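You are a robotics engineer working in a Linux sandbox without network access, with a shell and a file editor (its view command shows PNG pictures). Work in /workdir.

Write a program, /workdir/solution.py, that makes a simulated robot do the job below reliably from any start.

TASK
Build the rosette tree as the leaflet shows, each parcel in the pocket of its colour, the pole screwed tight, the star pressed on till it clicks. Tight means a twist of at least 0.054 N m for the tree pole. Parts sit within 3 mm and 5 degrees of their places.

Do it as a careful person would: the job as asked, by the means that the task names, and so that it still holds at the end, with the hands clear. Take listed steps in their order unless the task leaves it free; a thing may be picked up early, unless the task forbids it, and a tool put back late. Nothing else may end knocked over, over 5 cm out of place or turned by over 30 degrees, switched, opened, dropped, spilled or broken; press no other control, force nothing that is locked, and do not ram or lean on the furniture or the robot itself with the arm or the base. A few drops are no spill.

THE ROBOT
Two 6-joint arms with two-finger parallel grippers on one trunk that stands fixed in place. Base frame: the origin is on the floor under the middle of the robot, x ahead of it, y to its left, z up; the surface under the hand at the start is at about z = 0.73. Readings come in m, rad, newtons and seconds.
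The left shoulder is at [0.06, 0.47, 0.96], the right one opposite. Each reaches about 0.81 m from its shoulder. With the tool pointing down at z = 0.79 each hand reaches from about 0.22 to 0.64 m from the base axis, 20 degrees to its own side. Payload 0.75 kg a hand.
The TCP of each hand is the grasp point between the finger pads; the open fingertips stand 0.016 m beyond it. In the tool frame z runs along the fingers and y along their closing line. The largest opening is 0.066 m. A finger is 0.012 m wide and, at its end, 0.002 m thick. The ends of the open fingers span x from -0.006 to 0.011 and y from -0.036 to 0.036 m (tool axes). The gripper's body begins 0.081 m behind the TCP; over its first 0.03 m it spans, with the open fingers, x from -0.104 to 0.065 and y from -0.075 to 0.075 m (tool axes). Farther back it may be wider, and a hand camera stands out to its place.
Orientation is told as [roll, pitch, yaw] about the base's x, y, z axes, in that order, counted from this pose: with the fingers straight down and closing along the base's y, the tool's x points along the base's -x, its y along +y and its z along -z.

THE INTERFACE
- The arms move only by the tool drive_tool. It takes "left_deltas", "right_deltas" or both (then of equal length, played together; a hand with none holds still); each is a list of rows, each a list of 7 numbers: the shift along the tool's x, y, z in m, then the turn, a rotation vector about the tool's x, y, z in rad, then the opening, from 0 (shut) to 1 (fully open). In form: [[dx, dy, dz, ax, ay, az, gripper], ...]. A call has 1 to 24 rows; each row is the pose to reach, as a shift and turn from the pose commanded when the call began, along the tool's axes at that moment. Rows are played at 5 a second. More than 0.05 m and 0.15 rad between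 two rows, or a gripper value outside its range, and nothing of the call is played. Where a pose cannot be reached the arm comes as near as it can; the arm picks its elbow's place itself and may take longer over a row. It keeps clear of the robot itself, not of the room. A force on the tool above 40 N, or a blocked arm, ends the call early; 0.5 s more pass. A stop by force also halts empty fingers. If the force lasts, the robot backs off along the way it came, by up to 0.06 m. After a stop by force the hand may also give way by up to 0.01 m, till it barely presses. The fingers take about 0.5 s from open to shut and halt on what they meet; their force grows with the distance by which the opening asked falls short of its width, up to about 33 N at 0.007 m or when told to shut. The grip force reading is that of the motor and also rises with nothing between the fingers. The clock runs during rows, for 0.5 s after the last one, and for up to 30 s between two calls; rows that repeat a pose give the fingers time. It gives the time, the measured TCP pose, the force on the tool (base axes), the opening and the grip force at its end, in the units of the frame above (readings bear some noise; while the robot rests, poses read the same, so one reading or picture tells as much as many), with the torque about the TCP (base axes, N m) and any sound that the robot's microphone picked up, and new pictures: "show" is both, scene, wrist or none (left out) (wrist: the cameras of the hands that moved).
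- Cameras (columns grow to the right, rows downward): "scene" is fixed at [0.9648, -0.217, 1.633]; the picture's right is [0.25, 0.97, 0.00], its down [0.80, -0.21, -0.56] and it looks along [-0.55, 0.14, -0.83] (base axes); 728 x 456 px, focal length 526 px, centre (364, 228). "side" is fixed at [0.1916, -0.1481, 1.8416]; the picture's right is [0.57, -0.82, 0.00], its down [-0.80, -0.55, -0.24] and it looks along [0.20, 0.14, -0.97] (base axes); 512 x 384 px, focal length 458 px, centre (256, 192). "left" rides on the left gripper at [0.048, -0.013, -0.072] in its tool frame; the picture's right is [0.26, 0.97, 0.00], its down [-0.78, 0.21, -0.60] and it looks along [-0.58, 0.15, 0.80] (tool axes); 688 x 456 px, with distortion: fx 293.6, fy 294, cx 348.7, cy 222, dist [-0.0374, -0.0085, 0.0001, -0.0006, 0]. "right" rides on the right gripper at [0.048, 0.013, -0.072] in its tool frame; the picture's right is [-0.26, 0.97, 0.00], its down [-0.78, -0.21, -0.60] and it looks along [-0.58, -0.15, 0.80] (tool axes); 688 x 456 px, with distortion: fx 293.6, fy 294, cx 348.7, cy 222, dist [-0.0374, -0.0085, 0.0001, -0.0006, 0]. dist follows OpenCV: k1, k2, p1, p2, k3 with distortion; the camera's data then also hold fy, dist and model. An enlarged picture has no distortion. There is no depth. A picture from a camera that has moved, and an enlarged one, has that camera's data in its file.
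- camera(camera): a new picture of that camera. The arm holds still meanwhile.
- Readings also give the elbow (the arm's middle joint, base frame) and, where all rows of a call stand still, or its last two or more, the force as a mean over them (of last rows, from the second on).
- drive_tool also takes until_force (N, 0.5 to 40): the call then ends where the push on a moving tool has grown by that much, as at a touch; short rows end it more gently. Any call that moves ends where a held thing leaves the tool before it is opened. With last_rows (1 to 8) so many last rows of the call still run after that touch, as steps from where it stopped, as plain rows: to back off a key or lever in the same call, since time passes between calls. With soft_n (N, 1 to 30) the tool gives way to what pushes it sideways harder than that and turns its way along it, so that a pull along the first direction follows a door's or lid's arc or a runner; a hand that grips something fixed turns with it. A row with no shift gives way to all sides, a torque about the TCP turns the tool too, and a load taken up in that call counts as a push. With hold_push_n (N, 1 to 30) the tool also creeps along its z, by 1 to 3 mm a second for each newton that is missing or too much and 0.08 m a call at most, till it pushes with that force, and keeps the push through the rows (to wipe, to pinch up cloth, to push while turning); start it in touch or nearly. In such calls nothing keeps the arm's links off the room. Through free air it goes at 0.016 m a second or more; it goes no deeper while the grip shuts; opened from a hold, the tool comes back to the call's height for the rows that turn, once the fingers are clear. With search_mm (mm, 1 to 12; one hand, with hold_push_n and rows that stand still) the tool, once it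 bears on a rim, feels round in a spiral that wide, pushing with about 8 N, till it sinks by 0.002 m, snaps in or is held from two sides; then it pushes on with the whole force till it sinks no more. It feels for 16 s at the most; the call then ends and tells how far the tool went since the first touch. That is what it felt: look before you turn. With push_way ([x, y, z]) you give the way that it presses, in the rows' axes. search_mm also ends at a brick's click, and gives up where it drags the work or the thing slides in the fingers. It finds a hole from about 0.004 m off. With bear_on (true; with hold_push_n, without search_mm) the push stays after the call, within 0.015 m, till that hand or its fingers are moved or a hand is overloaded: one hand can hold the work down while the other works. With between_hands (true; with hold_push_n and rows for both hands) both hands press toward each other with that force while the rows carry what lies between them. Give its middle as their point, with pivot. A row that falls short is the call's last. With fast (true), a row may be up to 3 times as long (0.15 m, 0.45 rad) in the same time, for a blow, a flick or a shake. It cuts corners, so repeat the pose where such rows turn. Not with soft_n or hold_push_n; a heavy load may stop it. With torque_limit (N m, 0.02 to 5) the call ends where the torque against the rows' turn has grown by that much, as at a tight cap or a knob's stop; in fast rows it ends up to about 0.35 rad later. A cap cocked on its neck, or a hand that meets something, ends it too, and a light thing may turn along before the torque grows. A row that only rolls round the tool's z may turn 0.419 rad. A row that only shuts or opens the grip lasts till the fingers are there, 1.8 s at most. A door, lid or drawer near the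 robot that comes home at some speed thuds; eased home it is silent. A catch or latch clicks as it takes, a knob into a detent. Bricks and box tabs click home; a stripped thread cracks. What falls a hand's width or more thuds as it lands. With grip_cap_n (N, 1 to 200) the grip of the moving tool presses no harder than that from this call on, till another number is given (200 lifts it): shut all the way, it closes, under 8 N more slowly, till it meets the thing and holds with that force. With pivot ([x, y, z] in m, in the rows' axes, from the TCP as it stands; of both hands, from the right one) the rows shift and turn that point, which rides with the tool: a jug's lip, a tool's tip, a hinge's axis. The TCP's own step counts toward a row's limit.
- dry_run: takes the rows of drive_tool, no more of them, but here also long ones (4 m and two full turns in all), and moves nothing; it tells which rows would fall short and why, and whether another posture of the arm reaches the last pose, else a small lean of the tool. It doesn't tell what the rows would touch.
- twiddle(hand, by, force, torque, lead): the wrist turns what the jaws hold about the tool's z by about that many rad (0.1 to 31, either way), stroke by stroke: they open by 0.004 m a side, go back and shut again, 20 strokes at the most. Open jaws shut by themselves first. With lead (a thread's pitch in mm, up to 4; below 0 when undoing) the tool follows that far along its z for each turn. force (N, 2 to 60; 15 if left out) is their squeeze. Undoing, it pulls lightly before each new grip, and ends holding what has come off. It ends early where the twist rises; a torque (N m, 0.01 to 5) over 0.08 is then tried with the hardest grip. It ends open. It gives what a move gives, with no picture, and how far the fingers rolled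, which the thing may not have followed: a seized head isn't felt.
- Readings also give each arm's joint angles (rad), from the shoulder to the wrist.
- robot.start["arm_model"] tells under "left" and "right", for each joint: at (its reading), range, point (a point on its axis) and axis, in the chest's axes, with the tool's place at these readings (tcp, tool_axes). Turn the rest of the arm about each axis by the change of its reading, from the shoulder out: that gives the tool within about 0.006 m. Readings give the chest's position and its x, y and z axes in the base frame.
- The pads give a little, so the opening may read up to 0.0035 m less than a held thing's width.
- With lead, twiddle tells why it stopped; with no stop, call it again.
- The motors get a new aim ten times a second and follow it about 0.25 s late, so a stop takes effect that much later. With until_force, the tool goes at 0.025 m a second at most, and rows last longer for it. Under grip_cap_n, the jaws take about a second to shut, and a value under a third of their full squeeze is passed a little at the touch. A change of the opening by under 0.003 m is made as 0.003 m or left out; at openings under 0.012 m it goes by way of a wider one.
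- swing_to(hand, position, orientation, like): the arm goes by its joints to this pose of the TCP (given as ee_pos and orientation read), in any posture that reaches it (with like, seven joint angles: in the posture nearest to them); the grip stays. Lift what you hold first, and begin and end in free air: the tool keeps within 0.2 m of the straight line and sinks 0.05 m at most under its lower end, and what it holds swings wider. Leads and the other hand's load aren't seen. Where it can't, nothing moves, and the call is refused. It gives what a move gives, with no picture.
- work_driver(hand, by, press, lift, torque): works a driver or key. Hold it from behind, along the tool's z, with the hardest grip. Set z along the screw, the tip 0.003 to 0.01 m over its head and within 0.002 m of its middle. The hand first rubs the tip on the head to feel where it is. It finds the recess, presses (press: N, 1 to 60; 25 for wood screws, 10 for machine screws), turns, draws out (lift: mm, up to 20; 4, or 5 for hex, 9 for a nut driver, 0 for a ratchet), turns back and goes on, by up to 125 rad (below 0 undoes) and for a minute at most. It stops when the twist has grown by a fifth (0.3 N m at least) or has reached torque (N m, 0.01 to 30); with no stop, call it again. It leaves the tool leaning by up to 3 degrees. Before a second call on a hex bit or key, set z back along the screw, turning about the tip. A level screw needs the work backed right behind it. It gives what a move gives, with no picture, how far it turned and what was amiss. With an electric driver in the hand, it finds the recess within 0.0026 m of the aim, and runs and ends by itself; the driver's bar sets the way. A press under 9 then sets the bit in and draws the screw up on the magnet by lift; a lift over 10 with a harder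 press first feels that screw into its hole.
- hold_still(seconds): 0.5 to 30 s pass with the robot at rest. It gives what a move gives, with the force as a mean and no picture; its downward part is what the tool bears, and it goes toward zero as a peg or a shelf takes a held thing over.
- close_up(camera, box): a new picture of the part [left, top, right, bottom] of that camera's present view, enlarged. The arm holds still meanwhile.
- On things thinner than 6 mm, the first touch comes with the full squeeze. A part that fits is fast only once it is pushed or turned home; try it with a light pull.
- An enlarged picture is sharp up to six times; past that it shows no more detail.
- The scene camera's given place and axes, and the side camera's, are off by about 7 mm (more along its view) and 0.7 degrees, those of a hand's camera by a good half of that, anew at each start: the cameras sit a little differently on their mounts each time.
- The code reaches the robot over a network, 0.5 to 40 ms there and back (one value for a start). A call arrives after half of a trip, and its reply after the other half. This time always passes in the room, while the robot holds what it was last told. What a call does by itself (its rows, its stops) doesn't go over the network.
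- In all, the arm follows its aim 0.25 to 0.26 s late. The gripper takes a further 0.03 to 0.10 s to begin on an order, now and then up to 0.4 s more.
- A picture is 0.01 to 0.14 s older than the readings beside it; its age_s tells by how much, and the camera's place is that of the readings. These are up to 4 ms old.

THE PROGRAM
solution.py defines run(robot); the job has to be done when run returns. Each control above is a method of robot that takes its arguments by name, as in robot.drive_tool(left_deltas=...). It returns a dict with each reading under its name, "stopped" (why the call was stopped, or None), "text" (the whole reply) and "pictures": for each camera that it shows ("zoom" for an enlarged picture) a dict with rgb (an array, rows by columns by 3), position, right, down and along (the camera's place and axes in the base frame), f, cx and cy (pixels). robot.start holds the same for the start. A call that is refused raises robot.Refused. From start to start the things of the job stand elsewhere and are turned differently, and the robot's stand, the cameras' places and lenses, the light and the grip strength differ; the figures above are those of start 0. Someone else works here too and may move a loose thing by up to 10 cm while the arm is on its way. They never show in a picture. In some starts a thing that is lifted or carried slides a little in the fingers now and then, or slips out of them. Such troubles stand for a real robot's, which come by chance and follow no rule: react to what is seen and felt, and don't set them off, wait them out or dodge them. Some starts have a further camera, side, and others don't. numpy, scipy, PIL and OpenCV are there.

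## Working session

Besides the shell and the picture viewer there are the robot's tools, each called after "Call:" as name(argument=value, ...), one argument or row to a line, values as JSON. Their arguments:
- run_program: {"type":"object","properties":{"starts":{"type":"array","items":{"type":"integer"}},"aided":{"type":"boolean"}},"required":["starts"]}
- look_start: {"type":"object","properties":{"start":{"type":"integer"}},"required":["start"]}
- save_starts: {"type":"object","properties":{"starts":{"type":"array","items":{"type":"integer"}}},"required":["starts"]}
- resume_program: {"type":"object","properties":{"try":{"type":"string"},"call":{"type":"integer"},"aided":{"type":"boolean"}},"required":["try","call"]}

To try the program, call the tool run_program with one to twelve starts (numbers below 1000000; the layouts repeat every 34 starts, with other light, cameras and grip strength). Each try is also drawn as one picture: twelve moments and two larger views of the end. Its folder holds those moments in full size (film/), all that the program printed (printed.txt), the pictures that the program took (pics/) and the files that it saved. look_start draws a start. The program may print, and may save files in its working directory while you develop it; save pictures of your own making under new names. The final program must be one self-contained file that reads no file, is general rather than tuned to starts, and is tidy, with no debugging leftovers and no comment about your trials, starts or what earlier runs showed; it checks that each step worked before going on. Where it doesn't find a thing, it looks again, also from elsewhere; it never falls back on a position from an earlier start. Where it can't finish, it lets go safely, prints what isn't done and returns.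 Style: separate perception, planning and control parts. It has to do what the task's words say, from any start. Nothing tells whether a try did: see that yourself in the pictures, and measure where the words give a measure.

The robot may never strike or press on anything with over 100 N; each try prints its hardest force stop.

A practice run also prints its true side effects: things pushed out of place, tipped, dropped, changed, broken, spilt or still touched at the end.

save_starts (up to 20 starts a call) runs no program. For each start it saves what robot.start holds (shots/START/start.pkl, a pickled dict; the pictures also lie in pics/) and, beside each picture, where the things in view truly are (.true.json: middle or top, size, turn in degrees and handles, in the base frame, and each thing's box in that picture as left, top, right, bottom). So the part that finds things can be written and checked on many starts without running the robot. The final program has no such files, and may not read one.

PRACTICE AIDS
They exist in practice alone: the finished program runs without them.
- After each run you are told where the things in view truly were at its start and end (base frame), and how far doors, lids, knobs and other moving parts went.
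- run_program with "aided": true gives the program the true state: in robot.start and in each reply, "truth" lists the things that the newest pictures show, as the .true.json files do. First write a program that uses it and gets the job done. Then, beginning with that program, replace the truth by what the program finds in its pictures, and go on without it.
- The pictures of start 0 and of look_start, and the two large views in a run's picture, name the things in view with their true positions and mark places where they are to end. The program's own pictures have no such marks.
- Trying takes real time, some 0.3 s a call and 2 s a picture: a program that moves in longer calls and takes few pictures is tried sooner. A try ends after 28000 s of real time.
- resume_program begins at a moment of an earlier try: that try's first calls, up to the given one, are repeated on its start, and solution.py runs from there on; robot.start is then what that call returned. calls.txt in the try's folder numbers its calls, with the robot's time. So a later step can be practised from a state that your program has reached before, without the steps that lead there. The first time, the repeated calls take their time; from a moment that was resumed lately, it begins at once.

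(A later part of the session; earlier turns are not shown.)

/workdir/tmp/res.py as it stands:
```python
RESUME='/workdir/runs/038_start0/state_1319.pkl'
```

```bash
cd /workdir && cat src/50_plan.py src/52_sights.py src/55_choose.py
```

```text
# =============================================================================================
# Planning: free room and routes
# =============================================================================================

class Room:
    """Blocks to keep clear of, each given with its frame."""

    def __init__(self, blocks):
        poses = [frame @ middle for frame, (middle, _, _) in blocks]
        self.R, self.p = np.array([pose.R for pose in poses]), np.array([pose.p for pose in poses])
        self.half, self.corner = (np.array([shape[k] for _, shape in blocks]) for k in (1, 2))

    def distances(self, points, which=slice(None)):
        corner = self.corner[which, None]
        x, y, z = np.moveaxis(np.abs((points - self.p[which, None]) @ self.R[which]) - self.half[which, None], 2, 0)
        x, y = x + corner, y + corner
        side = np.hypot(np.maximum(x, 0), np.maximum(y, 0)) + np.minimum(np.maximum(x, y), 0) - corner
        return np.hypot(np.maximum(side, 0), np.maximum(z, 0)) + np.minimum(np.maximum(side, z), 0)

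    def clearance(self, balls):
        """The least distance of any ball, given as place and radius, from any block."""
        rough = (self.distances(balls[::17, :3]) - balls[::17, 3]).min(1)
        return (self.distances(balls[:, :3], rough < rough.min() + 0.035) - balls[:, 3]).min()


class Figure:
    """An arm's hand at some opening, with its load, as balls that grow with their distance from the fingertips."""

    def __init__(self, arm, opening, loaded=False):
        self.arm = arm
        points = [arm.body, fingers(opening).cloud(0.006)]
        if loaded and arm.part:
            points.append(arm.hold.apply(arm.part.solid.cloud(0.009)))
        points = np.concatenate(points)
        self.balls = np.c_[points, 0.035 * np.maximum(np.linalg.norm(points - [0, 0, 0.012], axis=1) - 0.025, 0)]

    def at(self, q):
        elbow, wrist, tool, _ = self.arm.links.chain(q)
        forearm = np.c_[np.linspace(wrist, elbow, 18), np.full(18, 0.04)]
        return np.r_[forearm, np.c_[tool.apply(self.balls[:, :3]), self.balls[:, 3]]]


def arm_blocks(arm, q):
    """An arm as an obstacle for the other one."""
    elbow, wrist, tool, _ = arm.links.chain(q)
    return [(tool, block(35, 60, -75, 17, 25)), (tool @ Pose(None, [-0.024, 0, 0]), block(90, 75, -230, -70, 30)),
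            (Pose(rot_between(UP, unit(elbow - wrist)), wrist), drum(45, -30, 330))]


def joint_runs(links, poses):
    """The joint angles along some poses, for each posture of the wrist that gets through them all."""
    for roll in (0.0, np.pi):
        run = [np.full(6, roll)]
        for pose in poses:
            run.append(links.inverse(pose, run[-1]))
            if run[-1] is None:
                return
        run = np.array(run[1:])
        if links.within_limits(run) and (np.abs(np.diff(run, axis=0)) < 1).all():
            yield run


def posture_cost(links, run):
    """Grows as the arm nears its full stretch or the wrist its straight pose, where it moves badly."""
    stretch = np.linalg.norm(np.array([links.chain(q)[1] for q in run]) - links.shoulder, axis=1).max()
    bend = np.abs(run[:, 4]).min() * (np.ptp(np.sign(run[:, 4])) == 0)
    if stretch > 0.598 or bend < 0.12:
        return np.inf
    return (max(0, stretch - 0.56) / 0.022) ** 2 + (max(0, 0.5 - bend) / 0.2) ** 2 + 0.05 * (run[0, 3] ** 2 + run[0, 5] ** 2)


def detours(links, q):
    """Postures round about one: with the tool drawn back, aside and up, and with the arm folded."""
    tool, axes = links.forward(q), np.array([-level(q[0]), level(q[0] + np.pi / 2), UP])
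    shifts = itertools.product((0, 0.06, 0.16), (-0.05, 0, 0.05), (0, 0.04, 0.1, 0.2))
    postures = [links.inverse(tool.shifted(np.array(shift) @ axes), q) for shift in shifts] + [np.r_[q[0], -0.55, 1.7, q[3:]]]
    return [q for q in postures if q is not None and links.within_limits(q)]


def route(figure, room, start, goal):
    """Joint waypoints from one posture to another that keep clear of the room."""
    links, lever, margin = figure.arm.links, np.array([0.6, 0.6, 0.45, 0.2, 0.3, 0.13]), 0.02
    ends = [(q, room.clearance(figure.at(q))) for q in (start, goal)]

    def length(a, b):
        return np.linalg.norm((b - a) * lever, axis=-1)

    def spare(q):
        need = min(margin, *(min(clear, 0.7 * clear) - 0.001 + 0.12 * length(q, end) for end, clear in ends))
        return room.clearance(figure.at(q)) - need

    def free(a, b):
        gone, whole = 0.0, length(a, b)
        while gone < whole:
            left = spare(a + (b - a) * gone / whole)
            if left < 0:
                return False
            gone += max(0.006, 0.6 * left)
        return True

    if free(start, goal):
        return [goal]
    stops = np.array([start, goal] + [q for q in detours(links, start) + detours(links, goal) if spare(q) > 0])
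    costs, tried = length(stops[:, None], stops) + 0.05, set()
    while True:
        total, before = dijkstra(costs, indices=1, return_predecessors=True)
        if np.isinf(total[0]):
            raise Trouble(f"no free route for the {figure.arm.side} arm")
        way = [0]
        while way[-1] != 1:
            way.append(before[way[-1]])
        for i, j in set(zip(way, way[1:])) - tried:
            tried.add((i, j))
            if not free(stops[i], stops[j]):
                costs[i, j] = costs[j, i] = np.inf
        if np.isfinite(costs[way[:-1], way[1:]]).all():
            return stops[way[1:]]
# =============================================================================================
# Planning: where to look from
# =============================================================================================

SURVEY = [(0.30, 0.42, 1.02, 0.0, -0.25), (0.42, 0.54, 0.98, -0.2, 0.0), (0.54, 0.42, 1.06, 0.1, 0.0),
          (0.42, 0.42, 0.98, 0.5, 0.0), (0.42, 0.30, 0.92, 1.1, 0.3), (0.35, 0.25, 0.87, 0.6, 0.2),
          (0.23, 0.30, 0.98, 0.0, -0.3), (0.33, 0.22, 0.98, 0.2, -0.2), (0.28, 0.00, 0.93, 0.9, 0.1),
          (0.36, 0.05, 0.95, 0.1, 0.15), (0.40, 0.12, 0.90, 0.9, 0.6), (0.40, 0.20, 1.02, 0.2, 0.8),
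          (0.50, 0.20, 1.07, 0.3, 0.1), (0.50, 0.10, 1.07, 0.7, 0.4), (0.58, 0.32, 1.07, 0.4, 0.15)]
PARKED = (0.25, 0.5, 1.1, 0.0, 0.3)


def posture(arm, x, outward, z, inward, lean):
    """An arm's joints for a pose that is given for either side alike."""
    side = np.sign(arm.links.shoulder[1])
    return arm.links.inverse(Pose(tool_axes(-side * inward, lean), [x, side * outward, z]))


def survey_postures(arm, count):
    """The postures of an arm's survey; they are different ones each time."""
    change = np.array([0.025, 0.04, 0.02, 0.25, 0.1]) * np.sin(count * np.array([2.0, 1.3, 0.5, 4.4, 3.6]))
    postures = [posture(arm, *(stop + change)) for stop in SURVEY]
    return [q for q in postures if q is not None and arm.links.within_limits(q)]


def poses_around(tool, backs, sides, ups):
    """A tool's pose, shifted by millimetres away from where its camera looks, sideways and up."""
    side = tool.R[:, 1]
    axes = np.array([np.cross(UP, side), side, UP]) / 1000
    return [tool.shifted(np.array(shift) @ axes) for shift in itertools.product(backs, sides, ups)]


def poses_facing(arm, point):
    """Tool poses that point at a place from some way off, on an arm's side of it."""
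    headings = math.atan2(*(point - arm.links.shoulder)[1::-1]) + np.linspace(-1, 1, 9)
    return [backed_off(Pose(tool_axes(heading, lean), point), distance)
            for heading, lean, distance in itertools.product(headings, (0.45, 0.75, 1.0), (0.07, 0.12, 0.18, 0.25, 0.32))]


def insight(arm, tool, solid, pose, screens):
    """What a picture taken at a tool pose would tell about a solid's place, as an information matrix."""
    camera = arm.camera_at(tool)
    points = pose.apply(solid.outline(pose.inverse().apply(camera.pose.p), 0.003)[0])
    screens = [*screens, (fingers(arm.width), tool)] + ([(arm.part.solid, tool @ arm.hold)] if arm.part else [])
    ray = points.mean(0) - camera.pose.p
    return in_sight(camera, points, screens, 15).mean() ** 3 * (np.eye(3) - np.outer(unit(ray), unit(ray))) / (ray @ ray)


def vantages(arm, room, tools, near, target, screens, last=None):
    """The joints for the two tool poses that together show a target, a solid with its pose, best.

    With a `last` pose from which it will be seen in any case, only one more is chosen.
    """
    figure, options = Figure(arm, arm.width, loaded=True), []
    for tool in tools:
        q = arm.links.inverse(tool, near)
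        if q is not None and arm.links.within_limits(q) and (cost := posture_cost(arm.links, q[None])) < 6:
            told = insight(arm, tool, *target, screens)
            if np.trace(told) > 8 and room.clearance(figure.at(q)) > 0.01:
                options.append((told / (1 + cost), [q]))
    pairs = itertools.product(options, [(insight(arm, last, *target, screens), [])]) if last else itertools.combinations(options, 2)
    best = max(pairs, key=lambda pair: np.linalg.eigvalsh(pair[0][0] + pair[1][0])[0], default=None)
    if not best:
        raise Trouble(f"the {arm.side} arm finds no place to look from")
    return best[0][1] + best[1][1]
# =============================================================================================
# Planning: which hand takes and puts a part, and how
# =============================================================================================

Run = collections.namedtuple("Run", "cost arm grasp opening poses joints")
Run.__doc__ = "A way for the tool through some poses that has been found reachable and free."
Errand = collections.namedtuple("Errand", "cost part take spot")
Errand.__doc__ = "A part to take, and the pose to put it down in, or None if it goes to its seat."

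HOVER, BACK_OFF, WIDE_GAP, NARROW_GAP = 0.06, 0.055, 0.014, 0.008


def cheapest(options):
    return min(filter(None, options), key=lambda option: option.cost, default=None)


def backed_off(tool, distance=BACK_OFF):
    return tool.shifted(-distance * tool.R[:, 2])


def best_run(arm, grasp, candidates, near, apart, gap=WIDE_GAP):
    """The best of some lists of poses; the hand may graze the blocks `near` and shuns those `apart`."""
    rated = [Run(posture_cost(arm.links, joints), arm, grasp, grasp.width + gap, poses, joints)
             for poses in candidates for joints in joint_runs(arm.links, poses)]
    figure, near, apart, best = Figure(arm, grasp.width + gap), Room(near), Room(apart), None
    for run in sorted(rated, key=lambda run: run.cost):
        if run.cost >= (best.cost if best else 20):
            break
        least = 0.02
        for balls in map(figure.at, run.joints[::-1]):
            least = min(least, apart.clearance(balls))
            if least < 0.001 or near.clearance(balls) < -0.0025:
                break
        else:
            best = cheapest([best, run._replace(cost=run.cost + ((0.02 - least) / 0.012) ** 4)])
    return best


class Planner:
    RELAY_COST = 4

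    def __init__(self, scene, arms):
        self.scene, self.arms = scene, arms

    def other(self, arm):
        return next(other for other in self.arms if other is not arm)

    def room(self, arm, more=()):
        """All that an arm has to keep clear of."""
        scene, other = self.scene, self.other(arm)
        load = other.part.blocks_at(other.pose @ other.hold) if other.part else []
        return Room([*scene.ground(), *scene.tree(), *scene.things(), *arm_blocks(other, other.q), *load, *more])

    def take(self, arm, part, grasp, lying):
        """The best way down to a part that lies, or is to lie, in some pose."""
        scene, tools = self.scene, [pose @ grasp.pose for pose in part.alike(lying)]
        if part.kind == "pole":
            candidates = [[backed_off(tool), tool.shifted(UP * HOVER), tool] for tool in tools]
        else:
            candidates = [[tool.shifted(UP * HOVER * share) for share in (1, 0.35, 0)] for tool in tools]
        near, apart = scene.ground() + part.blocks_at(lying), scene.tree() + scene.things(part)
        for gap, cost in [(WIDE_GAP, grasp.cost), (NARROW_GAP, grasp.cost + 2)]:
            run = best_run(arm, grasp, candidates, near, apart, gap)
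            if run:
                return run._replace(cost=run.cost + cost)

    def put(self, arm, part, grasp, hold):
        """The best way to bring a part to its seat and to leave it; `hold` is its pose in the tool's frame."""
        scene, candidates = self.scene, []
        if part.kind == "pole":
            return self.stroke(arm, grasp, hold)
        for seat in scene.seats(part):
            rise = 0.04 if part.kind == "parcel" else scene.pole.pose.p[2] - seat.p[2] + part.height + 0.025
            for tool in (pose @ hold.inverse() for pose in part.alike(seat)):
                candidates.append([tool.shifted(seat.R[:, 2] * rise * share) for share in (1, 0.6, 0.3, 0)] + [backed_off(tool)])
        return best_run(arm, grasp, candidates, scene.ground() + scene.tree(), scene.things(part))

    def stroke(self, arm, grasp, hold):
        """The longest good clockwise turn of the hand round the standing pole."""
        scene, pole = self.scene, self.scene.pole
        tools = [pose @ hold.inverse() for pose in pole.alike(scene.seats(pole)[0])][::-1] * 2
        for count in range(7, 2, -1):
            candidates = [[tools[k].shifted(UP * 0.04)] + tools[k:k + count] for k in range(pole.turns)]
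            run = best_run(arm, grasp, candidates, scene.ground(), scene.tree() + scene.things(pole))
            if run and run.cost < 15 - 1.5 * count:
                return run._replace(cost=run.cost + 1.5 * (7 - count))

    def seating_costs(self, part):
        """What it costs to seat a part, for each arm and grasp with which that can be done."""
        return {(arm, grasp): run.cost for arm in self.arms for grasp in part.grasps
                if grasp.exact and (run := self.put(arm, part, grasp, grasp.pose.inverse()))}

    def direct(self, part, lying, costs):
        """The best way to take a part so that it can go straight to its seat."""
        best = None
        for (arm, grasp), cost in sorted(costs.items(), key=lambda item: item[1] + item[0][1].cost):
            if not best or cost + grasp.cost < best.cost:
                take = self.take(arm, part, grasp, lying)
                best = cheapest([best, take and Errand(take.cost + cost, part, take, None)])
        return best

    def spots(self, part):
        """Poses in which a part can lie on free mat before the tree, those with most room first."""
        scene = self.scene
        low, high = scene.mat + np.array([[1], [-1]]) * (0.03 if part.kind == "rosette" else 0.05)
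        grid = np.mgrid[low[0]:high[0]:0.015, low[1]:high[1]:0.015].reshape(2, -1).T
        grid = grid[(grid[:, 0] < scene.base.p[0]) & (np.linalg.norm(grid - scene.base.p[:2], axis=1) > 0.13)]
        points = np.c_[grid, np.full(len(grid), scene.mat_top + 0.004)]
        size = np.linalg.norm(part.solid.quads - [0, 0, part.middle], axis=2).max()
        spare = Room(scene.tree() + scene.things(part)).distances(points).min(0) - size
        while spare.max(initial=0) > 0.004:
            point = points[np.minimum(spare, 0.04).argmax()]
            spare[np.linalg.norm(points - point, axis=1) < 0.04] = 0
            yield from (Pose(R, point + UP * (height - 0.004) - R[:, 2] * part.middle)
                        for R, height in part.rests[::4] if height == part.rests[0][1])

    def relay(self, part, costs, limit=np.inf, takes=None):
        """The best way to shift a part to a spot from which it can be taken for its seat."""
        takes = takes or [self.take(arm, part, grasp, part.pose) for arm in self.arms for grasp in part.grasps]
        takes, best = sorted(filter(None, takes), key=lambda run: run.cost)[:5], None
        for count, spot in enumerate(self.spots(part) if takes else ()):
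            if limit < self.RELAY_COST + takes[0].cost + count / 8:
                break
            onward = self.direct(part, spot, costs)
            for take in takes if onward else ():
                cost = self.RELAY_COST + take.cost + onward.cost
                down = cost < limit and self.take(take.arm, part, take.grasp.firm, spot)
                if down and cost + down.cost - down.grasp.cost < limit:
                    limit = cost + down.cost - down.grasp.cost
                    best = Errand(limit, part, take, spot)
        return best

    def errand(self, wanted):
        """The best errand that brings on a part like the wanted one, or None."""
        parts = [part for part in self.scene.loose() if part.name == wanted.name and part.pose]
        costs = self.seating_costs(wanted)
        best = cheapest(self.direct(part, part.pose, costs) for part in parts)
        for part in parts if wanted.kind != "pole" else ():
            if not best or best.cost > 2 * self.RELAY_COST:
                best = cheapest([best, self.relay(part, costs, best.cost if best else np.inf)])
        return best

    def rescue(self):
        """An errand that shifts a part now which the growing tree would put out of reach, or None."""
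        loose = self.scene.loose()
        poses, hard = [part.pose for part in loose], []
        for wanted in loose:
            errand = self.errand(wanted)
            part = errand.part if errand else next(part for part in self.scene.loose() if part.name == wanted.name)
            if part.pose and part.kind != "pole" and (not errand or errand.cost > 3 * self.RELAY_COST):
                hard.append((part, self.seating_costs(part), errand.cost - self.RELAY_COST if errand else np.inf))
            part.pose, part.placed = self.scene.seats(part)[0], True
        for part, pose in zip(loose, poses):
            part.pose, part.placed = pose, False
        return next(filter(None, (self.relay(*case) for case in hard)), None)
```

```bash
cd /workdir && cat src/60_crew.py; cat dev/harness.py dev/build.sh dev/resume.sh
```

```text
# =============================================================================================
# Control: getting about, looking, taking and letting go
# =============================================================================================

class Crew:
    """Both arms in the scene. `taken` is the run by which the last part was picked up."""

    def __init__(self, robot):
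        self.arms = {side: Arm(robot, side) for side in ("left", "right")}
        self.scene = Scene()
        self.planner = Planner(self.scene, list(self.arms.values()))
        self.casts, self.surveys, self.taken = {}, 0, None

    def travel(self, arm, goal):
        """Swings to some joint angles by a free route."""
        if goal is None:
            raise Trouble(f"a pose is out of the {arm.side} arm's reach")
        for stop in route(Figure(arm, arm.width, loaded=True), self.planner.room(arm), arm.q, goal):
            start = arm.q
            count = int(np.abs((stop - start) * [1, 1, 1, 0.5, 0.5, 0.3]).max()) + 1
            for k in range(1, count + 1):
                arm.swing(start + (stop - start) * k / count)

    def park(self, arm):
        parked = posture(arm, *PARKED)
        if np.abs(arm.q - parked).max() > 0.1:
            self.travel(arm, parked)

    def watch(self, arm, stops, point, radius):
        """Close pictures of a place from each of some postures."""
        views = []
        for q in stops:
            self.travel(arm, q)
            views.append(arm.look(point, radius))
            if arm.part:
                views[-1].screens.append((arm.part.solid, arm.pose @ arm.hold))
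        return views

    # ----- surveys

    def first_survey(self):
        """Looks the table over, calibrates the arms from the pictures and finds everything."""
        scene, views = self.scene, []
        self.surveys += 1
        for arm in self.arms.values():
            arm.swing(posture(arm, *PARKED))
        for arm in self.arms.values():
            for q in survey_postures(arm, self.surveys - 1):
                arm.swing(q)
                views.append(arm.look())
            arm.swing(posture(arm, *PARKED))
        scene.leaflet = find_leaflet(calibrate(self.arms, views))
        self.casts = {side: colour_cast([view for view in views if view.side == side]) for side in self.arms}
        finder = Finder(scene, views, self.casts, scene.screens())
        scene.mat, scene.base = finder.find_mat(), finder.find_base()
        finder.find_parts(scene.parts)
        scene.posts = finder.find_posts()

    def survey(self, parts):
        """Looks the table over again for some parts."""
        views = []
        self.surveys += 1
        for arm in self.arms.values():
            self.park(arm)
        for arm in self.arms.values():
            arm.grip(FULL_OPENING)
            for q in survey_postures(arm, self.surveys - 1):
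                if self.planner.room(arm).clearance(Figure(arm, arm.width).at(q)) > 0.02:
                    self.travel(arm, q)
                    views.append(arm.look())
            self.park(arm)
        Finder(self.scene, views, self.casts, self.scene.screens()).find_parts(parts)

    # ----- taking and letting go

    def check_lying(self, part, views, reach):
        """Brings a lying part's pose up to date from close pictures."""
        screens = [*self.scene.others(part), (BASE, self.scene.base)]
        fit = gauge(part.solid, views, part.pose, part.spread, reach, screens)
        if fit.support < part.sure + 0.1:
            spread = np.maximum(part.spread, [0.003] * 3 + [0.06] * 3)
            fits = [gauge(part.solid, views, pose, spread, reach, screens) for pose in part.tipped(part.pose)]
            fit = max([fit, *fits], key=lambda fit: fit.support)
        if fit.support < part.sure:
            self.scene.refuted.append(part.centre[:2])
            part.pose = None
            raise Missing(f"the {part.name} is not where it was seen")
        part.pose = fit.pose

    def check_held(self, arm, radius=0.02):
        """Brings the held part's pose in the hand up to date; gives the picture."""
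        part = arm.part
        view = arm.look(arm.pose.apply([0.004, 0, 0.012]), max(radius, part.sight))
        fit = gauge_held(part.gripped or part.solid, view, arm.pose @ arm.hold, self.scene.others(part))
        if fit.support < 0.9 * part.sure:
            raise Trouble(f"the {part.name} does not sit well in the hand")
        arm.hold = arm.pose.inverse() @ fit.pose
        return view

    def take(self, part, run):
        """Picks a part up, looking at it closely on the way."""
        arm, grasp, way_in = run.arm, run.grasp.pose, run.poses[0].p - run.poses[-1].p
        part.pose = planned = run.poses[-1] @ grasp.inverse()
        self.park(self.planner.other(arm))
        arm.grip(run.opening)
        tools = poses_around(run.poses[0], (0, 20, 40), (-35, 0, 35), (-20, 0, 20))
        target, seen_at = (part.solid, part.pose), (part.pose @ grasp).apply([0.004, 0, 0.012])
        stops = vantages(arm, self.planner.room(arm), tools, run.joints[0], target, self.scene.others(part), run.poses[-1])
        views = self.watch(arm, stops, seen_at, part.sight + 0.012)
        self.check_lying(part, views, 0.01)
        if planned.gap(part.pose)[0] > 0.008:
            raise Trouble(f"the {part.name} has shifted")
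        self.travel(arm, arm.links.inverse((part.pose @ grasp).shifted(way_in), arm.q))
        arm.line((part.pose @ grasp).shifted(way_in / 5), pace=0.6)
        arm.nudge((part.pose @ grasp).shifted(way_in / 10))
        self.check_lying(part, views + [arm.look(seen_at, part.sight)], 0.004)
        arm.home_in(part.pose @ grasp, lead=way_in / 20, tolerance=0.001)
        arm.relax()
        miss = arm.pose.inverse() @ part.pose @ grasp
        self.taken = run._replace(poses=[(part.pose @ grasp).shifted(way_in), part.pose @ grasp])
        arm.grip(run.grasp.width + 0.006, rows=2)
        arm.grip(0, rows=7, grip_cap_n=part.squeeze)
        arm.part, arm.hold, part.pose = part, Pose(miss.R, miss.p * [1, 0, 1]) @ run.grasp.firm.pose.inverse(), None
        arm.line(arm.pose.shifted(UP * HOVER), pace=0.6)
        self.check_held(arm)

    def let_go(self, arm, opening, way_out):
        """Opens the fingers and draws them off; gives a close picture of the part left behind."""
        part, seen_at = arm.part, arm.pose.apply([0.004, 0, 0.012])
        arm.relax()
        part.pose, arm.part = arm.pose @ arm.hold, None
        arm.grip(opening, rows=4)
        arm.line(arm.pose.shifted(way_out), pace=0.6)
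        return arm.look(seen_at, part.sight + 0.01)

    def put_down(self, run):
        """Lays the held part where a run ends, however it has slid in the fingers."""
        arm, part, tool = run.arm, run.arm.part, run.poses[-1]
        lying, points = tool @ run.grasp.firm.pose.inverse(), part.solid.quads.reshape(-1, 3)
        self.travel(arm, arm.links.inverse(tool.shifted(HOVER * UP), run.joints[-1]))
        with contextlib.suppress(Trouble):
            self.check_held(arm)
        foot, meant = (tool @ arm.hold).apply(points), lying.apply(points)
        tool = tool.shifted(np.r_[(lying.apply(part.tip) - (tool @ arm.hold).apply(part.tip))[:2], meant[:, 2].min() - foot[:, 2].min()])
        arm.line(tool.shifted(0.01 * UP), pace=0.6)
        arm.home_in(tool.shifted(0.001 * UP), tolerance=0.0015)
        view = self.let_go(arm, run.opening, run.poses[0].p - run.poses[-1].p)
        part.pose, part.spread = lying, [0.006, 0.006, 0.003, part.wobble, part.wobble, 0.3]
        self.check_lying(part, [view], 0.01)

    def get_clear(self, arm):
        """Draws a hand back from whatever it is close to. What is on the pole is let go."""
        part, pole = arm.part, self.scene.pole
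        if part and pole.placed:
            x, y, z = pole.pose.inverse().apply((arm.pose @ arm.hold).apply(part.tip))
            if z < -0.004 and math.hypot(x, y) < 0.008:
                arm.part = None
        if self.planner.room(arm).clearance(Figure(arm, arm.width, loaded=True).at(arm.q)) < 0.01:
            if arm.opening == 0 and not arm.part:
                arm.grip(min(arm.width + WIDE_GAP, FULL_OPENING))
            with contextlib.suppress(Trouble):
                arm.line(arm.pose.shifted(0.03 * UP) if arm.part else backed_off(arm.pose), pace=0.5)
import types, traceback
SOL=types.ModuleType('sol'); sys.modules['sol']=SOL
for _n,_c in list(globals().items()):
    if isinstance(_c,type) and _c.__module__ in(__name__,'builtins','sol') and _n[0].isupper(): _c.__module__='sol'; setattr(SOL,_n,_c)
def _vget(s):
    d=dict(s.__dict__); d['cache']={}; d['rgb']=cv2.imencode('.jpg',s.rgb,[cv2.IMWRITE_JPEG_QUALITY,96,cv2.IMWRITE_JPEG_SAMPLING_FACTOR,cv2.IMWRITE_JPEG_SAMPLING_FACTOR_444])[1]; return d
def _vset(s,d): s.__dict__.update(d); s.rgb=cv2.imdecode(d['rgb'],1)
View.__getstate__=_vget; View.__setstate__=_vset
Arm.__getstate__=lambda s:{k:v for k,v in s.__dict__.items() if k not in('robot','reply')}
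MAXT=5; MAXTIME=4500
class DEV: troubles=0; robot=None; builder=None; t0=time.time(); n0=0; k=0
def ncall(): return DEV.n0+(DEV.robot.n if DEV.robot else 0)
def log(*a):
    with open('log.txt','a') as o: print('#%d %.0fs'%(ncall(),time.time()-DEV.t0),*a,file=o)
def mm(v): return '['+' '.join('%.1f'%x for x in np.array(v)*1e3)+']'
def deg(v): return '['+' '.join('%.1f'%x for x in np.degrees(v))+']'
def solid_name(s):
    for n in 'POLE_HEEL BEAD TRUNK POLE POLE_TOP POLE_FOOT PARCEL BASE STAR CUP'.split():
        if globals()[n].quads.shape==s.quads.shape and np.allclose(globals()[n].quads,s.quads): return n
    return 'ROSETTE'
def watch_gauge(f):
    def g(solid,views,pose,*a,**k):
        fit=f(solid,views,pose,*a,**k)
        if DEV.robot:
            DEV.k+=1; who=sys._getframe(1).f_code.co_name; name=f'g{DEV.k} {who} {solid_name(solid)}'
            log('  ',name,'n%d sup %.2f'%(len(fit.views),fit.support),'d',mm(fit.pose.p-pose.p),deg(rot_log(fit.pose.R@pose.R.T)))
            with open('gauges.pkl','ab') as o: pickle.dump(dict(k=DEV.k,name=name,fit=fit,f=f.__name__,pose=pose,a=a,kw=k),o)
        return fit
    return g
gauge=watch_gauge(gauge); gauge_held=watch_gauge(gauge_held)
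def wrap_method(cls,name,before=None,after=None):
    f=getattr(cls,name)
    def g(s,*a,**k):
        if before: before(s,*a,**k)
        r=f(s,*a,**k)
        if after: after(s,r,*a,**k)
        return r
    setattr(cls,name,g)
def checkpoint(b,*a):
    pickle.dump((b,ncall(),DEV.k),open(f'state_{ncall()}.pkl','wb'))
def _errand(b,e):
    if time.time()-DEV.t0>MAXTIME: raise KeyboardInterrupt
    DEV.builder=b; checkpoint(b); r=e.take; log('ERRAND',e.part.name,r.arm.side,'lean',r.grasp.lean,'cost %.1f'%e.cost,'at',mm(e.part.centre),'spot '+mm(e.spot.p) if e.spot else '')
wrap_method(Builder,'run_errand',_errand)
wrap_method(Arm,'nudge',None,lambda s,r,*a,**k:log('      nudge',mm(r),'F',s.force))
wrap_method(Arm,'grip',None,lambda s,r,o,*a,**k:o==0 and log('   grip',s.width,s.reply[s.side+'_grasp_force']))
wrap_method(Arm,'press',None,lambda s,r,rest,f:log('   press',f,mm(s.pose.p-s.links.forward(rest+s.offsets).p),s.force,s.sounds))
wrap_method(Builder,'pole_gap',None,lambda s,r,*a:log('   GAP %.2f'%(r*1e3)))
def _finder(s,scene,views,*a):
    if DEV.robot: pickle.dump(views,open(f'survey_{ncall()}.pkl','wb'))
wrap_method(Finder,'__init__',_finder)
wrap_method(Finder,'find_parts',None,lambda s,r,*a:DEV.robot and log('SURVEY missing:',[p.name for p in s.scene.loose() if not p.pose]))
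_ti=Trouble.__init__
def _trouble(s,*a):
    _ti(s,*a)
    if DEV.robot and isinstance(s,Resisted): log('resisted')
    elif DEV.robot:
        log('TROUBLE',*a); print('#%d'%ncall(),'T:',str(a[0])[:110]); DEV.troubles+=1
        if DEV.troubles>=MAXT and type(s).__name__!='Resisted': raise KeyboardInterrupt
Trouble.__init__=_trouble
RESUME=None
_run=run
def run(robot):
    DEV.robot=robot=Rec(robot)
    try:
        if RESUME:
            b,DEV.n0,DEV.k=pickle.load(open(RESUME,'rb')); robot.n0=DEV.n0
            for arm in b.arms.values():
                rested=arm.rested; arm.robot=robot; arm.note(robot.start) if arm.side+'_ee_pos' in robot.start else None; arm.rested=rested
            b.scene.__dict__.setdefault('refuted',[])
            DEV.builder=b; t=b.build(); b.finish(); print('left',[p.name for p in b.scene.loose()],t)
        else: _run(robot)
    except (Exception,KeyboardInterrupt):
        if DEV.builder: checkpoint(DEV.builder)
        log(traceback.format_exc()); print('ABORT' if 'KeyboardInterrupt' in traceback.format_exc() else traceback.format_exc()[-700:])
    log('END'); print('calls',ncall(),'real %.0fs'%(time.time()-DEV.t0))
#!/bin/bash
# usage: build.sh [dev files...]
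cd /workdir
python3 - "$@" <<'P'
import glob,sys
parts=[open(f).read().strip('\n') for f in sorted(glob.glob('src/*.py'))]
if len(sys.argv)>1: parts+=[open('dev/devtools.py').read()]+[open(f).read() for f in sys.argv[1:]]
open('solution.py','w').write('\n\n\n'.join(parts)+'\n')
P
python3 -m py_compile solution.py
#!/bin/bash
# usage: resume.sh run call [more dev files]
cd /workdir; f=$(ls /workdir/runs/$(printf %03d $1)_*/state_$2.pkl | head -1); echo "RESUME='$f'" > tmp/res.py; shift; shift
dev/build.sh dev/harness.py tmp/res.py "$@"; echo $f
```

```bash
cd /workdir && cat src/65_build.py
```

```text
# =============================================================================================
# Control: building the tree
# =============================================================================================

class Builder(Crew):
    """Puts the parts in their places. `unfastened` is the pole or star that is set on but not yet fast, with its run."""

    SETBACKS, STEPS = 20, 80
    SEARCH = [(0, 0), (1.3, 0), (-1.3, 0), (0, 0), (1.6, 1.2), (-1.6, -1.2), (1.6, -1.2), (-1.6, 1.2)]

    def __init__(self, robot):
        super().__init__(robot)
        self.unfastened, self.rescues = None, 4

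    # ----- checks

    def check_base(self, views, screens):
        scene = self.scene
        fit = gauge(BASE, views, scene.base, [0.002] * 3 + [0.004, 0.004, 0.02], 0.005, scene.others(None) + screens)
        if fit.support < 0.35:
            raise Trouble("the base is not where it was seen")
        scene.base = fit.pose

    def check_seated(self, part, views, seat):
        """Counts a part as placed if pictures show it in its seat."""
        part.pose, part.spread = seat, [0.0015, 0.0015, 0.002, 0.05, 0.05, 0.1]
        self.check_lying(part, views, 0.005)
        tilted = part.kind == "parcel" and angle_between(part.pose.R[:, 2], seat.R[:, 2]) > 0.08
        if tilted or abs(part.pose.p[2] - seat.p[2]) > 0.003:
            part.pose = part.pose if part.kind == "parcel" else None
            raise Trouble(f"the {part.name} does not sit in its place")
        part.pose, part.placed = seat, True

    def inspect(self, solid, pose, radius, screens):
        """Close pictures of a solid from two sides, by whichever arm can take them."""
        middle = pose.apply(solid.quads.mean((0, 1)))
        for arm in self.arms.values():
            with contextlib.suppress(Trouble):
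                self.park(self.planner.other(arm))
                arm.grip(FULL_OPENING)
                stops = vantages(arm, self.planner.room(arm), poses_facing(arm, middle), None, (solid, pose), screens)
                return self.watch(arm, stops, middle, radius)
        raise Trouble("no arm finds a place to look from")

    # ----- the parcels

    def seat_parcel(self, arm, run):
        """Measures the parcel against its pocket and lowers it in."""
        scene, part = self.scene, arm.part
        pocket = scene.base.inverse() @ run.poses[3] @ arm.hold
        rim = pocket.shifted(POCKET_DEPTH * UP)

        def tool(height):
            return scene.base @ rim.shifted(height * UP) @ arm.hold.inverse()

        self.travel(arm, run.joints[0])
        self.check_held(arm)
        for _ in range(5):
            arm.line(tool(0.007), pace=0.6)
            self.check_base([self.check_held(arm, 0.045)], [(part.solid, arm.pose @ arm.hold)])
            tip = arm.hold.apply(part.tip)
            arm.home_in(tool(0.002), tip)
            for height in (-0.0005, -0.003, -0.006):
                arm.nudge(tool(height), tip, free=False)
            self.check_held(arm)
            if (scene.base.inverse() @ arm.pose @ arm.hold).apply(part.tip)[2] < -0.0035:
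                break
        else:
            raise Trouble(f"the {part.name} does not go into its pocket")
        view = self.let_go(arm, run.opening, run.poses[-1].p - run.poses[-2].p)
        self.check_seated(part, [view], scene.base @ pocket)

    # ----- the pole

    def post_watcher(self, run):
        """Has the free hand look at the pole's foot from two sides and stay on the lower one; gives the pictures."""
        scene, watcher = self.scene, self.planner.other(run.arm)
        watcher.grip(FULL_OPENING)
        room = self.planner.room(watcher, [shape for q in run.joints for shape in arm_blocks(run.arm, q)])
        tools = poses_facing(watcher, scene.base.p + 0.01 * UP)
        stops = vantages(watcher, room, tools, None, (POLE_HEEL, scene.base), scene.others(scene.pole))
        stops.sort(key=lambda q: -watcher.links.forward(q).p[2])
        return self.watch(watcher, stops, scene.base.p + 0.02 * UP, 0.045)

    def check_hanging_pole(self, arm, views):
        """Measures the base and the foot of the pole that an arm holds over it."""
        scene, foot = self.scene, Pose(None, -POLE_LENGTH * UP)
        self.check_base(views, [(POLE, arm.pose @ arm.hold)])
        fit = gauge(POLE_FOOT, views, arm.pose @ arm.hold @ foot, [0.003] * 3 + [0.03, 0.03, 0.001], 0.007, scene.others(None))
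        if fit.support < 0.4:
            raise Trouble("the pole's foot is not in sight")
        arm.hold = arm.pose.inverse() @ fit.pose @ foot.inverse()

    def pole_gap(self, watcher):
        """How high the foot of the pole stands over the base."""
        scene = self.scene
        view = watcher.look(scene.base.p + 0.02 * UP, 0.045)
        self.check_base([view], [(POLE, scene.seats(scene.pole)[0])])
        return gauge_gap(view, scene.base, scene.others(scene.pole) + view.screens)

    def seat_pole(self, arm, run):
        """Sets the pole's stud into the base while the other hand watches, and screws it tight."""
        scene, pole = self.scene, arm.part
        upright = scene.base.inverse() @ run.poses[1] @ arm.hold

        def tool(gap):
            return scene.base @ upright.shifted(gap * UP) @ arm.hold.inverse()

        self.travel(arm, run.joints[0])
        self.check_held(arm)
        arm.line(tool(STUD_LENGTH + 0.012), pace=0.6)
        arm.relax()
        self.check_hanging_pole(arm, self.post_watcher(run))
        tip = arm.hold.apply(pole.tip)
        for attempt in range(12):
            aside = 0.0005 * math.sqrt(attempt) * level(2.4 * attempt)
            arm.home_in(tool(STUD_LENGTH + 0.002).shifted(aside), tip, tolerance=0.0005)
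            for depth in (0.0005, 0.003, 0.0055):
                arm.nudge(tool(STUD_LENGTH - depth).shifted(aside), tip, free=False)
            if self.pole_gap(self.planner.other(arm)) < STUD_LENGTH - 0.002:
                pole.pose, arm.part, self.unfastened = scene.seats(pole)[0], None, (pole, run)
                return self.screw(arm, run)
            arm.line(tool(STUD_LENGTH + 0.005), pace=0.3)
        raise Trouble("the pole's stud does not go into the base")

    def screw(self, arm, run):
        """Turns the pole stroke by stroke until it is down and twice resists well over the twist that is asked."""
        scene, pole = self.scene, self.scene.pole
        angle = (len(run.poses) - 2) * 2 * np.pi / pole.turns
        grasp, gap, turned_when_down, resisted = scene.base.inverse() @ run.poses[1], np.inf, 0.0, 0

        def turn(goal, sink=0.0, **options):
            """Takes the hand round the pole, to an angle from where the strokes begin."""
            start = arm.pose
            by = goal - rot_log(start.R @ (scene.base @ grasp).R.T)[2]
            shares = np.linspace(0, 1, int(abs(by) / 0.12) + 2)[1:]
            arm.through([start.turned(rot_z(by * share), scene.base.p).shifted(-UP * sink * share) for share in shares], **options)

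        for _ in range(int(50 / angle)):
            if arm.opening:
                arm.home_in(scene.base @ grasp, lead=0 * UP, tolerance=0.001)
                arm.grip(0, rows=5, grip_cap_n=pole.squeeze if gap > 0.0015 else HARDEST_GRIP)
            if arm.width < 0.003:
                pole.pose = self.unfastened = None
                raise Missing("the pole does not stand in the base")
            try:
                turn(-angle, 0.001, torque_limit=SAFE_TWIST)
                resisted = 0
            except Resisted:
                resisted += 1
            arm.relax()
            arm.grip(run.opening)
            gap = self.pole_gap(self.planner.other(arm))
            turned_when_down += angle * (gap < 0.0006)
            if gap < 0.0006 and (resisted >= 2 or turned_when_down > 10):
                pole.pose, pole.placed, self.unfastened = scene.seats(pole)[0], True, None
                return arm.line(backed_off(arm.pose), pace=0.6)
            turn(0)
        raise Trouble("the pole does not come tight")

    # ----- what goes onto the pole

    def check_pole_top(self, arm, run):
        """Measures the pole's top with the camera of the hand that is to put something on it."""
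        scene, pole = self.scene, self.scene.pole
        level_with_top = run.poses[3].shifted(UP * (pole.pose.p[2] - run.poses[3].p[2]))
        clear = 1000 * arm.part.radius + 20
        tools = poses_around(level_with_top, (0, clear / 2, clear, clear + 25), (-clear, -30, 0, 30, clear), (-18, 5, 30))
        stops = vantages(arm, self.planner.room(arm), tools, run.joints[0], (POLE_TOP, pole.pose), scene.others(pole))
        views = self.watch(arm, stops, pole.pose.p - 0.005 * UP, 0.018)
        fit = gauge(POLE_TOP, views, pole.pose, [0.003] * 6, 0.008, scene.others(pole))
        if fit.support < 0.45:
            raise Trouble("the pole's top is not where it should be")
        pole.pose = Pose(rot_between(UP, unit(fit.pose.p - scene.base.p)), fit.pose.p)

    def thread(self, arm, run):
        """Sets the held part on the pole's top, feeling about for it if need be, and guides it down to its seat."""
        scene, part, pole = self.scene, arm.part, self.scene.pole
        axes, side = (run.poses[3] @ arm.hold).R, run.poses[3].R[:, 1]
        arm.sounds.clear()

        def tool(depth):
            R = rot_between(axes[:, 2], pole.pose.R[:, 2]) @ axes
            return Pose(R, pole.pose.apply(-depth * UP - part.tip) + shift) @ arm.hold.inverse()

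        for ahead, aside in self.SEARCH:
            shift = (ahead * np.cross(side, UP) + aside * side) / 1000
            if not shift.any():
                self.check_pole_top(arm, run)
                self.travel(arm, arm.links.inverse(tool(-0.028), arm.q))
                self.check_held(arm)
                arm.line(tool(-0.009), pace=0.6)
            tip = arm.hold.apply(part.tip)
            arm.home_in(tool(-0.002), tip)
            for depth in (0.0005, 0.003, 0.006):
                arm.nudge(tool(depth), tip, free=False)
            self.check_held(arm)
            if (arm.pose @ arm.hold).apply(part.tip)[2] < pole.pose.p[2] - 0.003:
                break
            arm.line(tool(-0.009), pace=0.4)
        else:
            raise Trouble(f"the {part.name} does not go onto the pole")
        seat = Pose(axes, scene.seats(part)[0].p)
        arm.line(tool(pole.pose.p[2] - seat.apply(part.tip)[2] - 0.0025), pace=0.5)
        view = self.let_go(arm, run.opening, run.poses[-1].p - run.poses[-2].p)
        if part.kind != "star":
            return self.check_seated(part, [view], seat)
        part.pose, self.unfastened = seat, (part, run)
        self.press_star(arm, part)

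    def check_star(self, arm, star):
        """Measures the star on the pole from where the hand stands."""
        view, seat = arm.look(star.pose.p + 0.02 * UP, star.sight), self.scene.seats(star)[0]
        fit = gauge(STAR, [view], Pose(star.pose.R, seat.p), [0.001, 0.001, 0.003, 0.05, 0.05, 0.1], 0.005, self.scene.others(star))
        star.pose = fit.pose if fit.support > 0.4 else None
        if not star.pose:
            self.unfastened = None
            raise Missing("the star is not on the pole")

    def press_star(self, arm, star):
        """Bears on the star's shoulders, harder and harder, until it clicks."""
        def clicked():
            return any("snap" in sound or "click" in sound for sound in arm.sounds)

        start = arm.pose
        self.check_star(arm, star)
        pads = [0.0105 * np.sign(-start.R[2, 0]), 0.001, 0.004]
        tool = Pose(start.R, star.pose.apply(0.0365 * UP) - start.R @ pads)
        arm.line(start.shifted(0.04 * UP), pace=0.6)
        arm.grip(0.022)
        arm.line(tool.shifted(0.02 * UP), pace=0.6)
        arm.home_in(tool.shifted(0.002 * UP), lead=0.006 * UP)
        arm.nudge(tool.shifted(-0.001 * UP), free=False)
        rest = arm.motor
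        for force in range(2, 42, 2):
            if clicked() or arm.force[2] > 34:
                break
            arm.press(rest, force)
        arm.relax()
        arm.line(arm.pose.shifted(0.025 * UP), pace=0.6)
        arm.line(backed_off(arm.pose), pace=0.6)
        arm.grip(FULL_OPENING)
        arm.line(start, pace=0.6)
        self.check_star(arm, star)
        if not clicked():
            raise Trouble("the star has not clicked")
        star.placed, self.unfastened = True, None

    # ----- the job

    def run_errand(self, errand):
        part, arm, grasp = errand.part, errand.take.arm, errand.take.grasp.firm
        self.take(part, errand.take)
        run = self.planner.take(arm, part, grasp, errand.spot) if errand.spot else self.planner.put(arm, part, grasp, arm.hold)
        if not run:
            raise Trouble(f"the {part.name} cannot be brought on as it is held")
        if errand.spot:
            return self.put_down(run)
        {"parcel": self.seat_parcel, "pole": self.seat_pole}.get(part.kind, self.thread)(arm, run)

    def fasten(self, part, run):
        """Goes back to the pole or the star that is not fast yet."""
        arm = run.arm
        self.park(self.planner.other(arm))
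        arm.grip(run.opening)
        tool = backed_off(run.poses[1]) if part.kind == "pole" else run.poses[-1]
        self.travel(arm, arm.links.inverse(tool, run.joints[1]))
        if part.kind == "star":
            return self.press_star(arm, part)
        self.post_watcher(run)
        arm.line(run.poses[1], pace=0.6)
        self.screw(arm, run)

    def recover(self):
        """Gets the hands free, and seeks whatever is not known to be somewhere."""
        scene = self.scene
        for arm in self.arms.values():
            self.get_clear(arm)
        if any(arm.part for arm in self.arms.values()):
            self.put_down(self.taken)
        if not all(part.pose for part in scene.parts):
            self.survey([part for part in scene.loose() if not self.unfastened or part is not self.unfastened[0]])
        for part in scene.due():
            for seat in scene.seats(part) if not part.pose and part.kind not in ("pole", "star") else ():
                with contextlib.suppress(Trouble):
                    return self.check_seated(part, self.inspect(part.solid, seat, part.sight + 0.01, scene.others(part)), seat)

    def step(self):
        """Does the next thing that has to be done."""
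        scene = self.scene
        if not scene.base:
            self.first_survey()
            if not all(part.pose for part in scene.parts):
                raise Missing("not all parts have been found")
        elif self.unfastened:
            self.fasten(*self.unfastened)
        elif self.rescues:
            errand = self.planner.rescue()
            self.rescues = self.rescues - 1 if errand else 0
            if errand:
                self.run_errand(errand)
        else:
            errand = cheapest(map(self.planner.errand, {part.name: part for part in scene.due()}.values()))
            if not errand:
                raise Trouble(f"there is no way to bring the {scene.due()[0].name}")
            self.run_errand(errand)

    def build(self):
        """Works until all is placed or too much has gone wrong; gives the last trouble, if any is left."""
        trouble, setbacks = None, 0
        for _ in range(self.STEPS):
            if not self.scene.loose() or setbacks > self.SETBACKS:
                break
            try:
                if trouble and self.scene.base:
                    self.recover()
                else:
                    self.step()
                trouble = None
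            except Trouble as new:
                trouble, setbacks = new, setbacks + 1
        return trouble

    def finish(self):
        """Lays down what is still held and takes both hands away."""
        for arm in self.arms.values() if self.scene.base else ():
            with contextlib.suppress(Trouble):
                self.get_clear(arm)
                if arm.part:
                    self.put_down(self.taken)
            with contextlib.suppress(Trouble):
                self.park(arm)


def run(robot):
    builder = Builder(robot)
    trouble = builder.build()
    builder.finish()
    left = [part.name for part in builder.scene.loose()]
    print(f"Not done ({trouble}); not in place: {', '.join(left)}" if left else "The tree is built.")
```

```bash
cd /workdir && cat dev/devtools.py; cat tmp/lg.sh tmp/gm.py tmp/gv.py tmp/d3.py tmp/d5.py tmp/sub.py; ls runs | tail -20; free -m; nproc; df -h . | tail -1; cat /sys/fs/cgroup/memory.max /sys/fs/cgroup/memory.events /sys/fs/cgroup/memory.peak 2>/dev/null
```

```text
import pickle, time, os, sys
np.set_printoptions(precision=4, suppress=True, linewidth=200)
class Rec:
    """records calls"""
    def __init__(s, robot): s._r=robot; s.start=robot.start; s.Refused=robot.Refused; s.log=[]; s.n=0; s.n0=0
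    def __getattr__(s, name):
        f=getattr(s._r,name)
        def call(**kw):
            r=f(**kw); s.n+=1
            with open('calls.log','a') as o:
                o.write(f"#{s.n+s.n0} {name} "+str({k:(len(v) if k.endswith('deltas') else v) for k,v in kw.items()})[:200]+' | '+' ; '.join(l for l in r.get('text','').split('\n') if not l.startswith(('left_','right_','chest')))+'\n')
            return r
        return call
def view_pack(v):
    d={k:x for k,x in v.__dict__.items() if k not in('cache','screens')}
    for k in list(d):
        if isinstance(d[k],Pose): d[k]=('pose',d[k].R,d[k].p)
    d['rgb']=cv2.imencode('.png',v.rgb)[1]
    return d
def view_unpack(d):
    v=View.__new__(View); v.__dict__.update({k:(Pose(x[1],x[2]) if isinstance(x,tuple) and len(x)==3 and isinstance(x[0],str) else x) for k,x in d.items()}); v.rgb=cv2.imdecode(d['rgb'],1); v.cache={}; v.screens=[(fingers(v.width),v.tool)] if hasattr(v,'width') else []; return v
def save_views(name, views, **extra): pickle.dump(dict(views=[view_pack(v) for v in views], **extra), open(name,'wb'))
def load_views(name):
    d=pickle.load(open(name,'rb')); d['views']=[view_unpack(v) for v in d['views']]; return d
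#!/bin/bash
# usage: lg.sh run_startS from to [n=include nudges]
awk -v a=$2 -v b=$3 '{n=substr($1,2)+0} /^#/ && n>=a && n<=b' /workdir/runs/$1/log.txt | { [ -n "$4" ] && cat || grep -v nudge; } | sed -E 's/^(#[0-9]+) [0-9]+s +/\1 /; s/check_//; s/ +/ /g' | cut -c1-120
exec(open('tmp/gv.py').read())
# usage: gm.py cols size run:k,k,k ...
ims=[]
for a in sys.argv[3:]:
    r,ks=a.split(':'); G=gauges(r)
    for k in ks.split(','):
        full=k.endswith('f'); k=int(k.rstrip('f')); f=G[k]['fit']
        for j in range(len(f.views)): ims.append(thumb(f,j,r[-2:]+' '+G[k]['name'].replace('check_','')+' %.2f'%f.support,int(sys.argv[2]),not full))
grid(ims,int(sys.argv[1]))
exec(open('tmp/pre.py').read()); exec(open('dev/harness.py').read())
def rundir(r): return sorted(glob.glob('runs/*'))[-1] if r=='last' else glob.glob(f'runs/{r}*')[0] if '_' in str(r) else glob.glob(f'runs/{int(r):03d}_*')[0]
def gauges(r):
    out={}
    with open(rundir(r)+'/gauges.pkl','rb') as f:
        while True:
            try: g=pickle.load(f); out[g['k']]=g
            except EOFError: return out
def thumb(fit,k,label,size=300,crop=True):
    im=draw(fit,k,crop,size); im=(255*(im/255.)**0.7).astype(np.uint8); cv2.putText(im,label,(3,12),0,0.4,(0,255,255)); return im
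if sys.argv[0].endswith('gv.py'):
    # usage: gv.py run cols size ks...
    G=gauges(sys.argv[1]); ims=[]
    ks=[k for a in sys.argv[4:] for k in (range(int(a.split('-')[0]),int(a.split('-')[-1])+1) if a[0].isdigit() else [k for k in G if a in G[k]['name']]) if k in G]
    for k in ks:
        f=G[k]['fit']
        for j in range(len(f.views)): ims.append(thumb(f,j,G[k]['name'].replace('check_','')+' %.2f'%f.support,int(sys.argv[3]),not os.environ.get('FULL')))
    grid(ims,int(sys.argv[2]))
exec(open('tmp/gv.py').read())
def state(r,c=None):
    fs=sorted(glob.glob(rundir(r)+'/state_*.pkl'),key=lambda f:int(f.split('_')[-1][:-4]))
    return pickle.load(open(fs[0] if c is None else rundir(r)+f'/state_{c}.pkl','rb'))[0]
def refind(r,c,verbose=()):
    b=state(r); V=pickle.load(open(rundir(r)+f'/survey_{c}.pkl','rb'))
    for v in V: v.screens=[(fingers(v.width),v.tool)]
    S=Scene(); S.leaflet,S.mat,S.base=b.scene.leaflet,b.scene.mat,b.scene.base
    F=Finder(S,V,b.casts,S.screens()); F.tried=[]
    bf=globals()['best_fit']
    def spy(solid,views,guesses,*a,**k):
        f=bf(solid,views,guesses,*a,**k); part=sys._getframe(1).f_locals.get('part')
        if part: F.tried.append((part.name,f,guesses[0][0].p))
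        return f
    globals()['best_fit']=spy
    try: F.find_parts(S.parts)
    finally: globals()['best_fit']=bf
    return S,F
def topimg(T):
    l=T.light; im=np.dstack([l+T.tint.imag-(T.tint.real+T.tint.imag)/3,l-(T.tint.real+T.tint.imag)/3,l+T.tint.real-(T.tint.real+T.tint.imag)/3])
    return np.clip(170*np.exp(0.7*im),0,255).astype(np.uint8)
if sys.argv[0].endswith('d3.py'):
    ims=[]
    for a in sys.argv[1:]:
        r,c=a.split('@'); S,F=refind(r,c)
        print(a,'missing',[p.name for p in S.parts if not p.pose]); print('  ',' '.join('%s%s:%.2f%s'%(n.split()[0][:3],n.split()[-1][:2],f.support,'' if f.support>0.5 else '@'+mm(f.pose.p)) for n,f,_ in F.tried))
        for p in S.parts:
            if not p.pose:
                L,least=F.likeness(p); print('  peaks',p.name,[(mm(xy),round(float(L[tuple(TopView.cell(xy))]),2)) for _,xy in F.peaks(L,0.05,4)],least)
        ims.append(topimg(F.low)[50:560,100:1130])
    cv2.imwrite('tmp/a.png',np.vstack(ims))
exec(open('tmp/d3.py').read())
def check(name,S,F,T):
    out=[]
    for p in S.parts:
        if p.pose is None: out.append('!!%s MISSING'%p.name); continue
        c=[t for t in T if p.kind in t['name'] and (p.kind!='rosette' or t['name']==p.name) and (p.kind!='parcel' or p.colour in t['name'])]
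        d=min([np.hypot(*(np.array(t['centre'][:2])-p.centre[:2]))*1e3 for t in c],default=-1)
        if d>12: out.append('%s off %.0f %s'%(p.name,d,mm(p.centre)))
        if p.kind=='rosette':
            r=[(F.low.rim(p.centre[:2],q.radius)+F.lowest.rim(p.centre[:2],q.radius),q is p) for q in S.parts if q.kind==p.kind and q.colour==p.colour]
            out.append('%.2f/%.2f'%(max(a for a,b in r if b),max(a for a,b in r if not b))+('(L%.2f)'%F.likeness(p)[0][tuple(TopView.cell(p.centre))] if p.colour=='cream' else ''))
    print(name,len(F.tried) if hasattr(F,'tried') else '',' '.join(out),flush=True)
if sys.argv[0].endswith('d5.py'):
  for a in sys.argv[1:]:
    if '@' in a:
        r,c=a.split('@'); S,F=refind(r,c); st=int(r.split('start')[1])
    else:
        st=int(a); A,V,pts=survey(st); S=Scene(); S.leaflet=find_leaflet(pts); casts={s:colour_cast([v for v in V if v.side==s]) for s in A}
        F=Finder(S,V,casts,S.screens()); S.mat=F.find_mat(); S.base=F.find_base(); F.find_parts(S.parts)
    check(a,S,F,truth(st%34))
def sub(p,*pairs):
    p='/workdir/'+p; s=open(p).read()
    for a,b in zip(pairs[::2],pairs[1::2]):
        assert s.count(a)==1,(p,a,s.count(a)); s=s.replace(a,b)
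    open(p,'w').write(s)
036_start0
037_start0
038_start0
039_start0
040_start1
040_start4
040_start5
040_start6
041_start1
041_start10
041_start11
041_start12
041_start2
041_start3
041_start4
041_start5
041_start6
041_start7
041_start8
041_start9
               total        used        free      shared  buff/cache   available
Mem:            3984         374        3169          13         671        3610
Swap:              0           0           0
2
/dev/vda        252G  5.3G   76G   7% /
```

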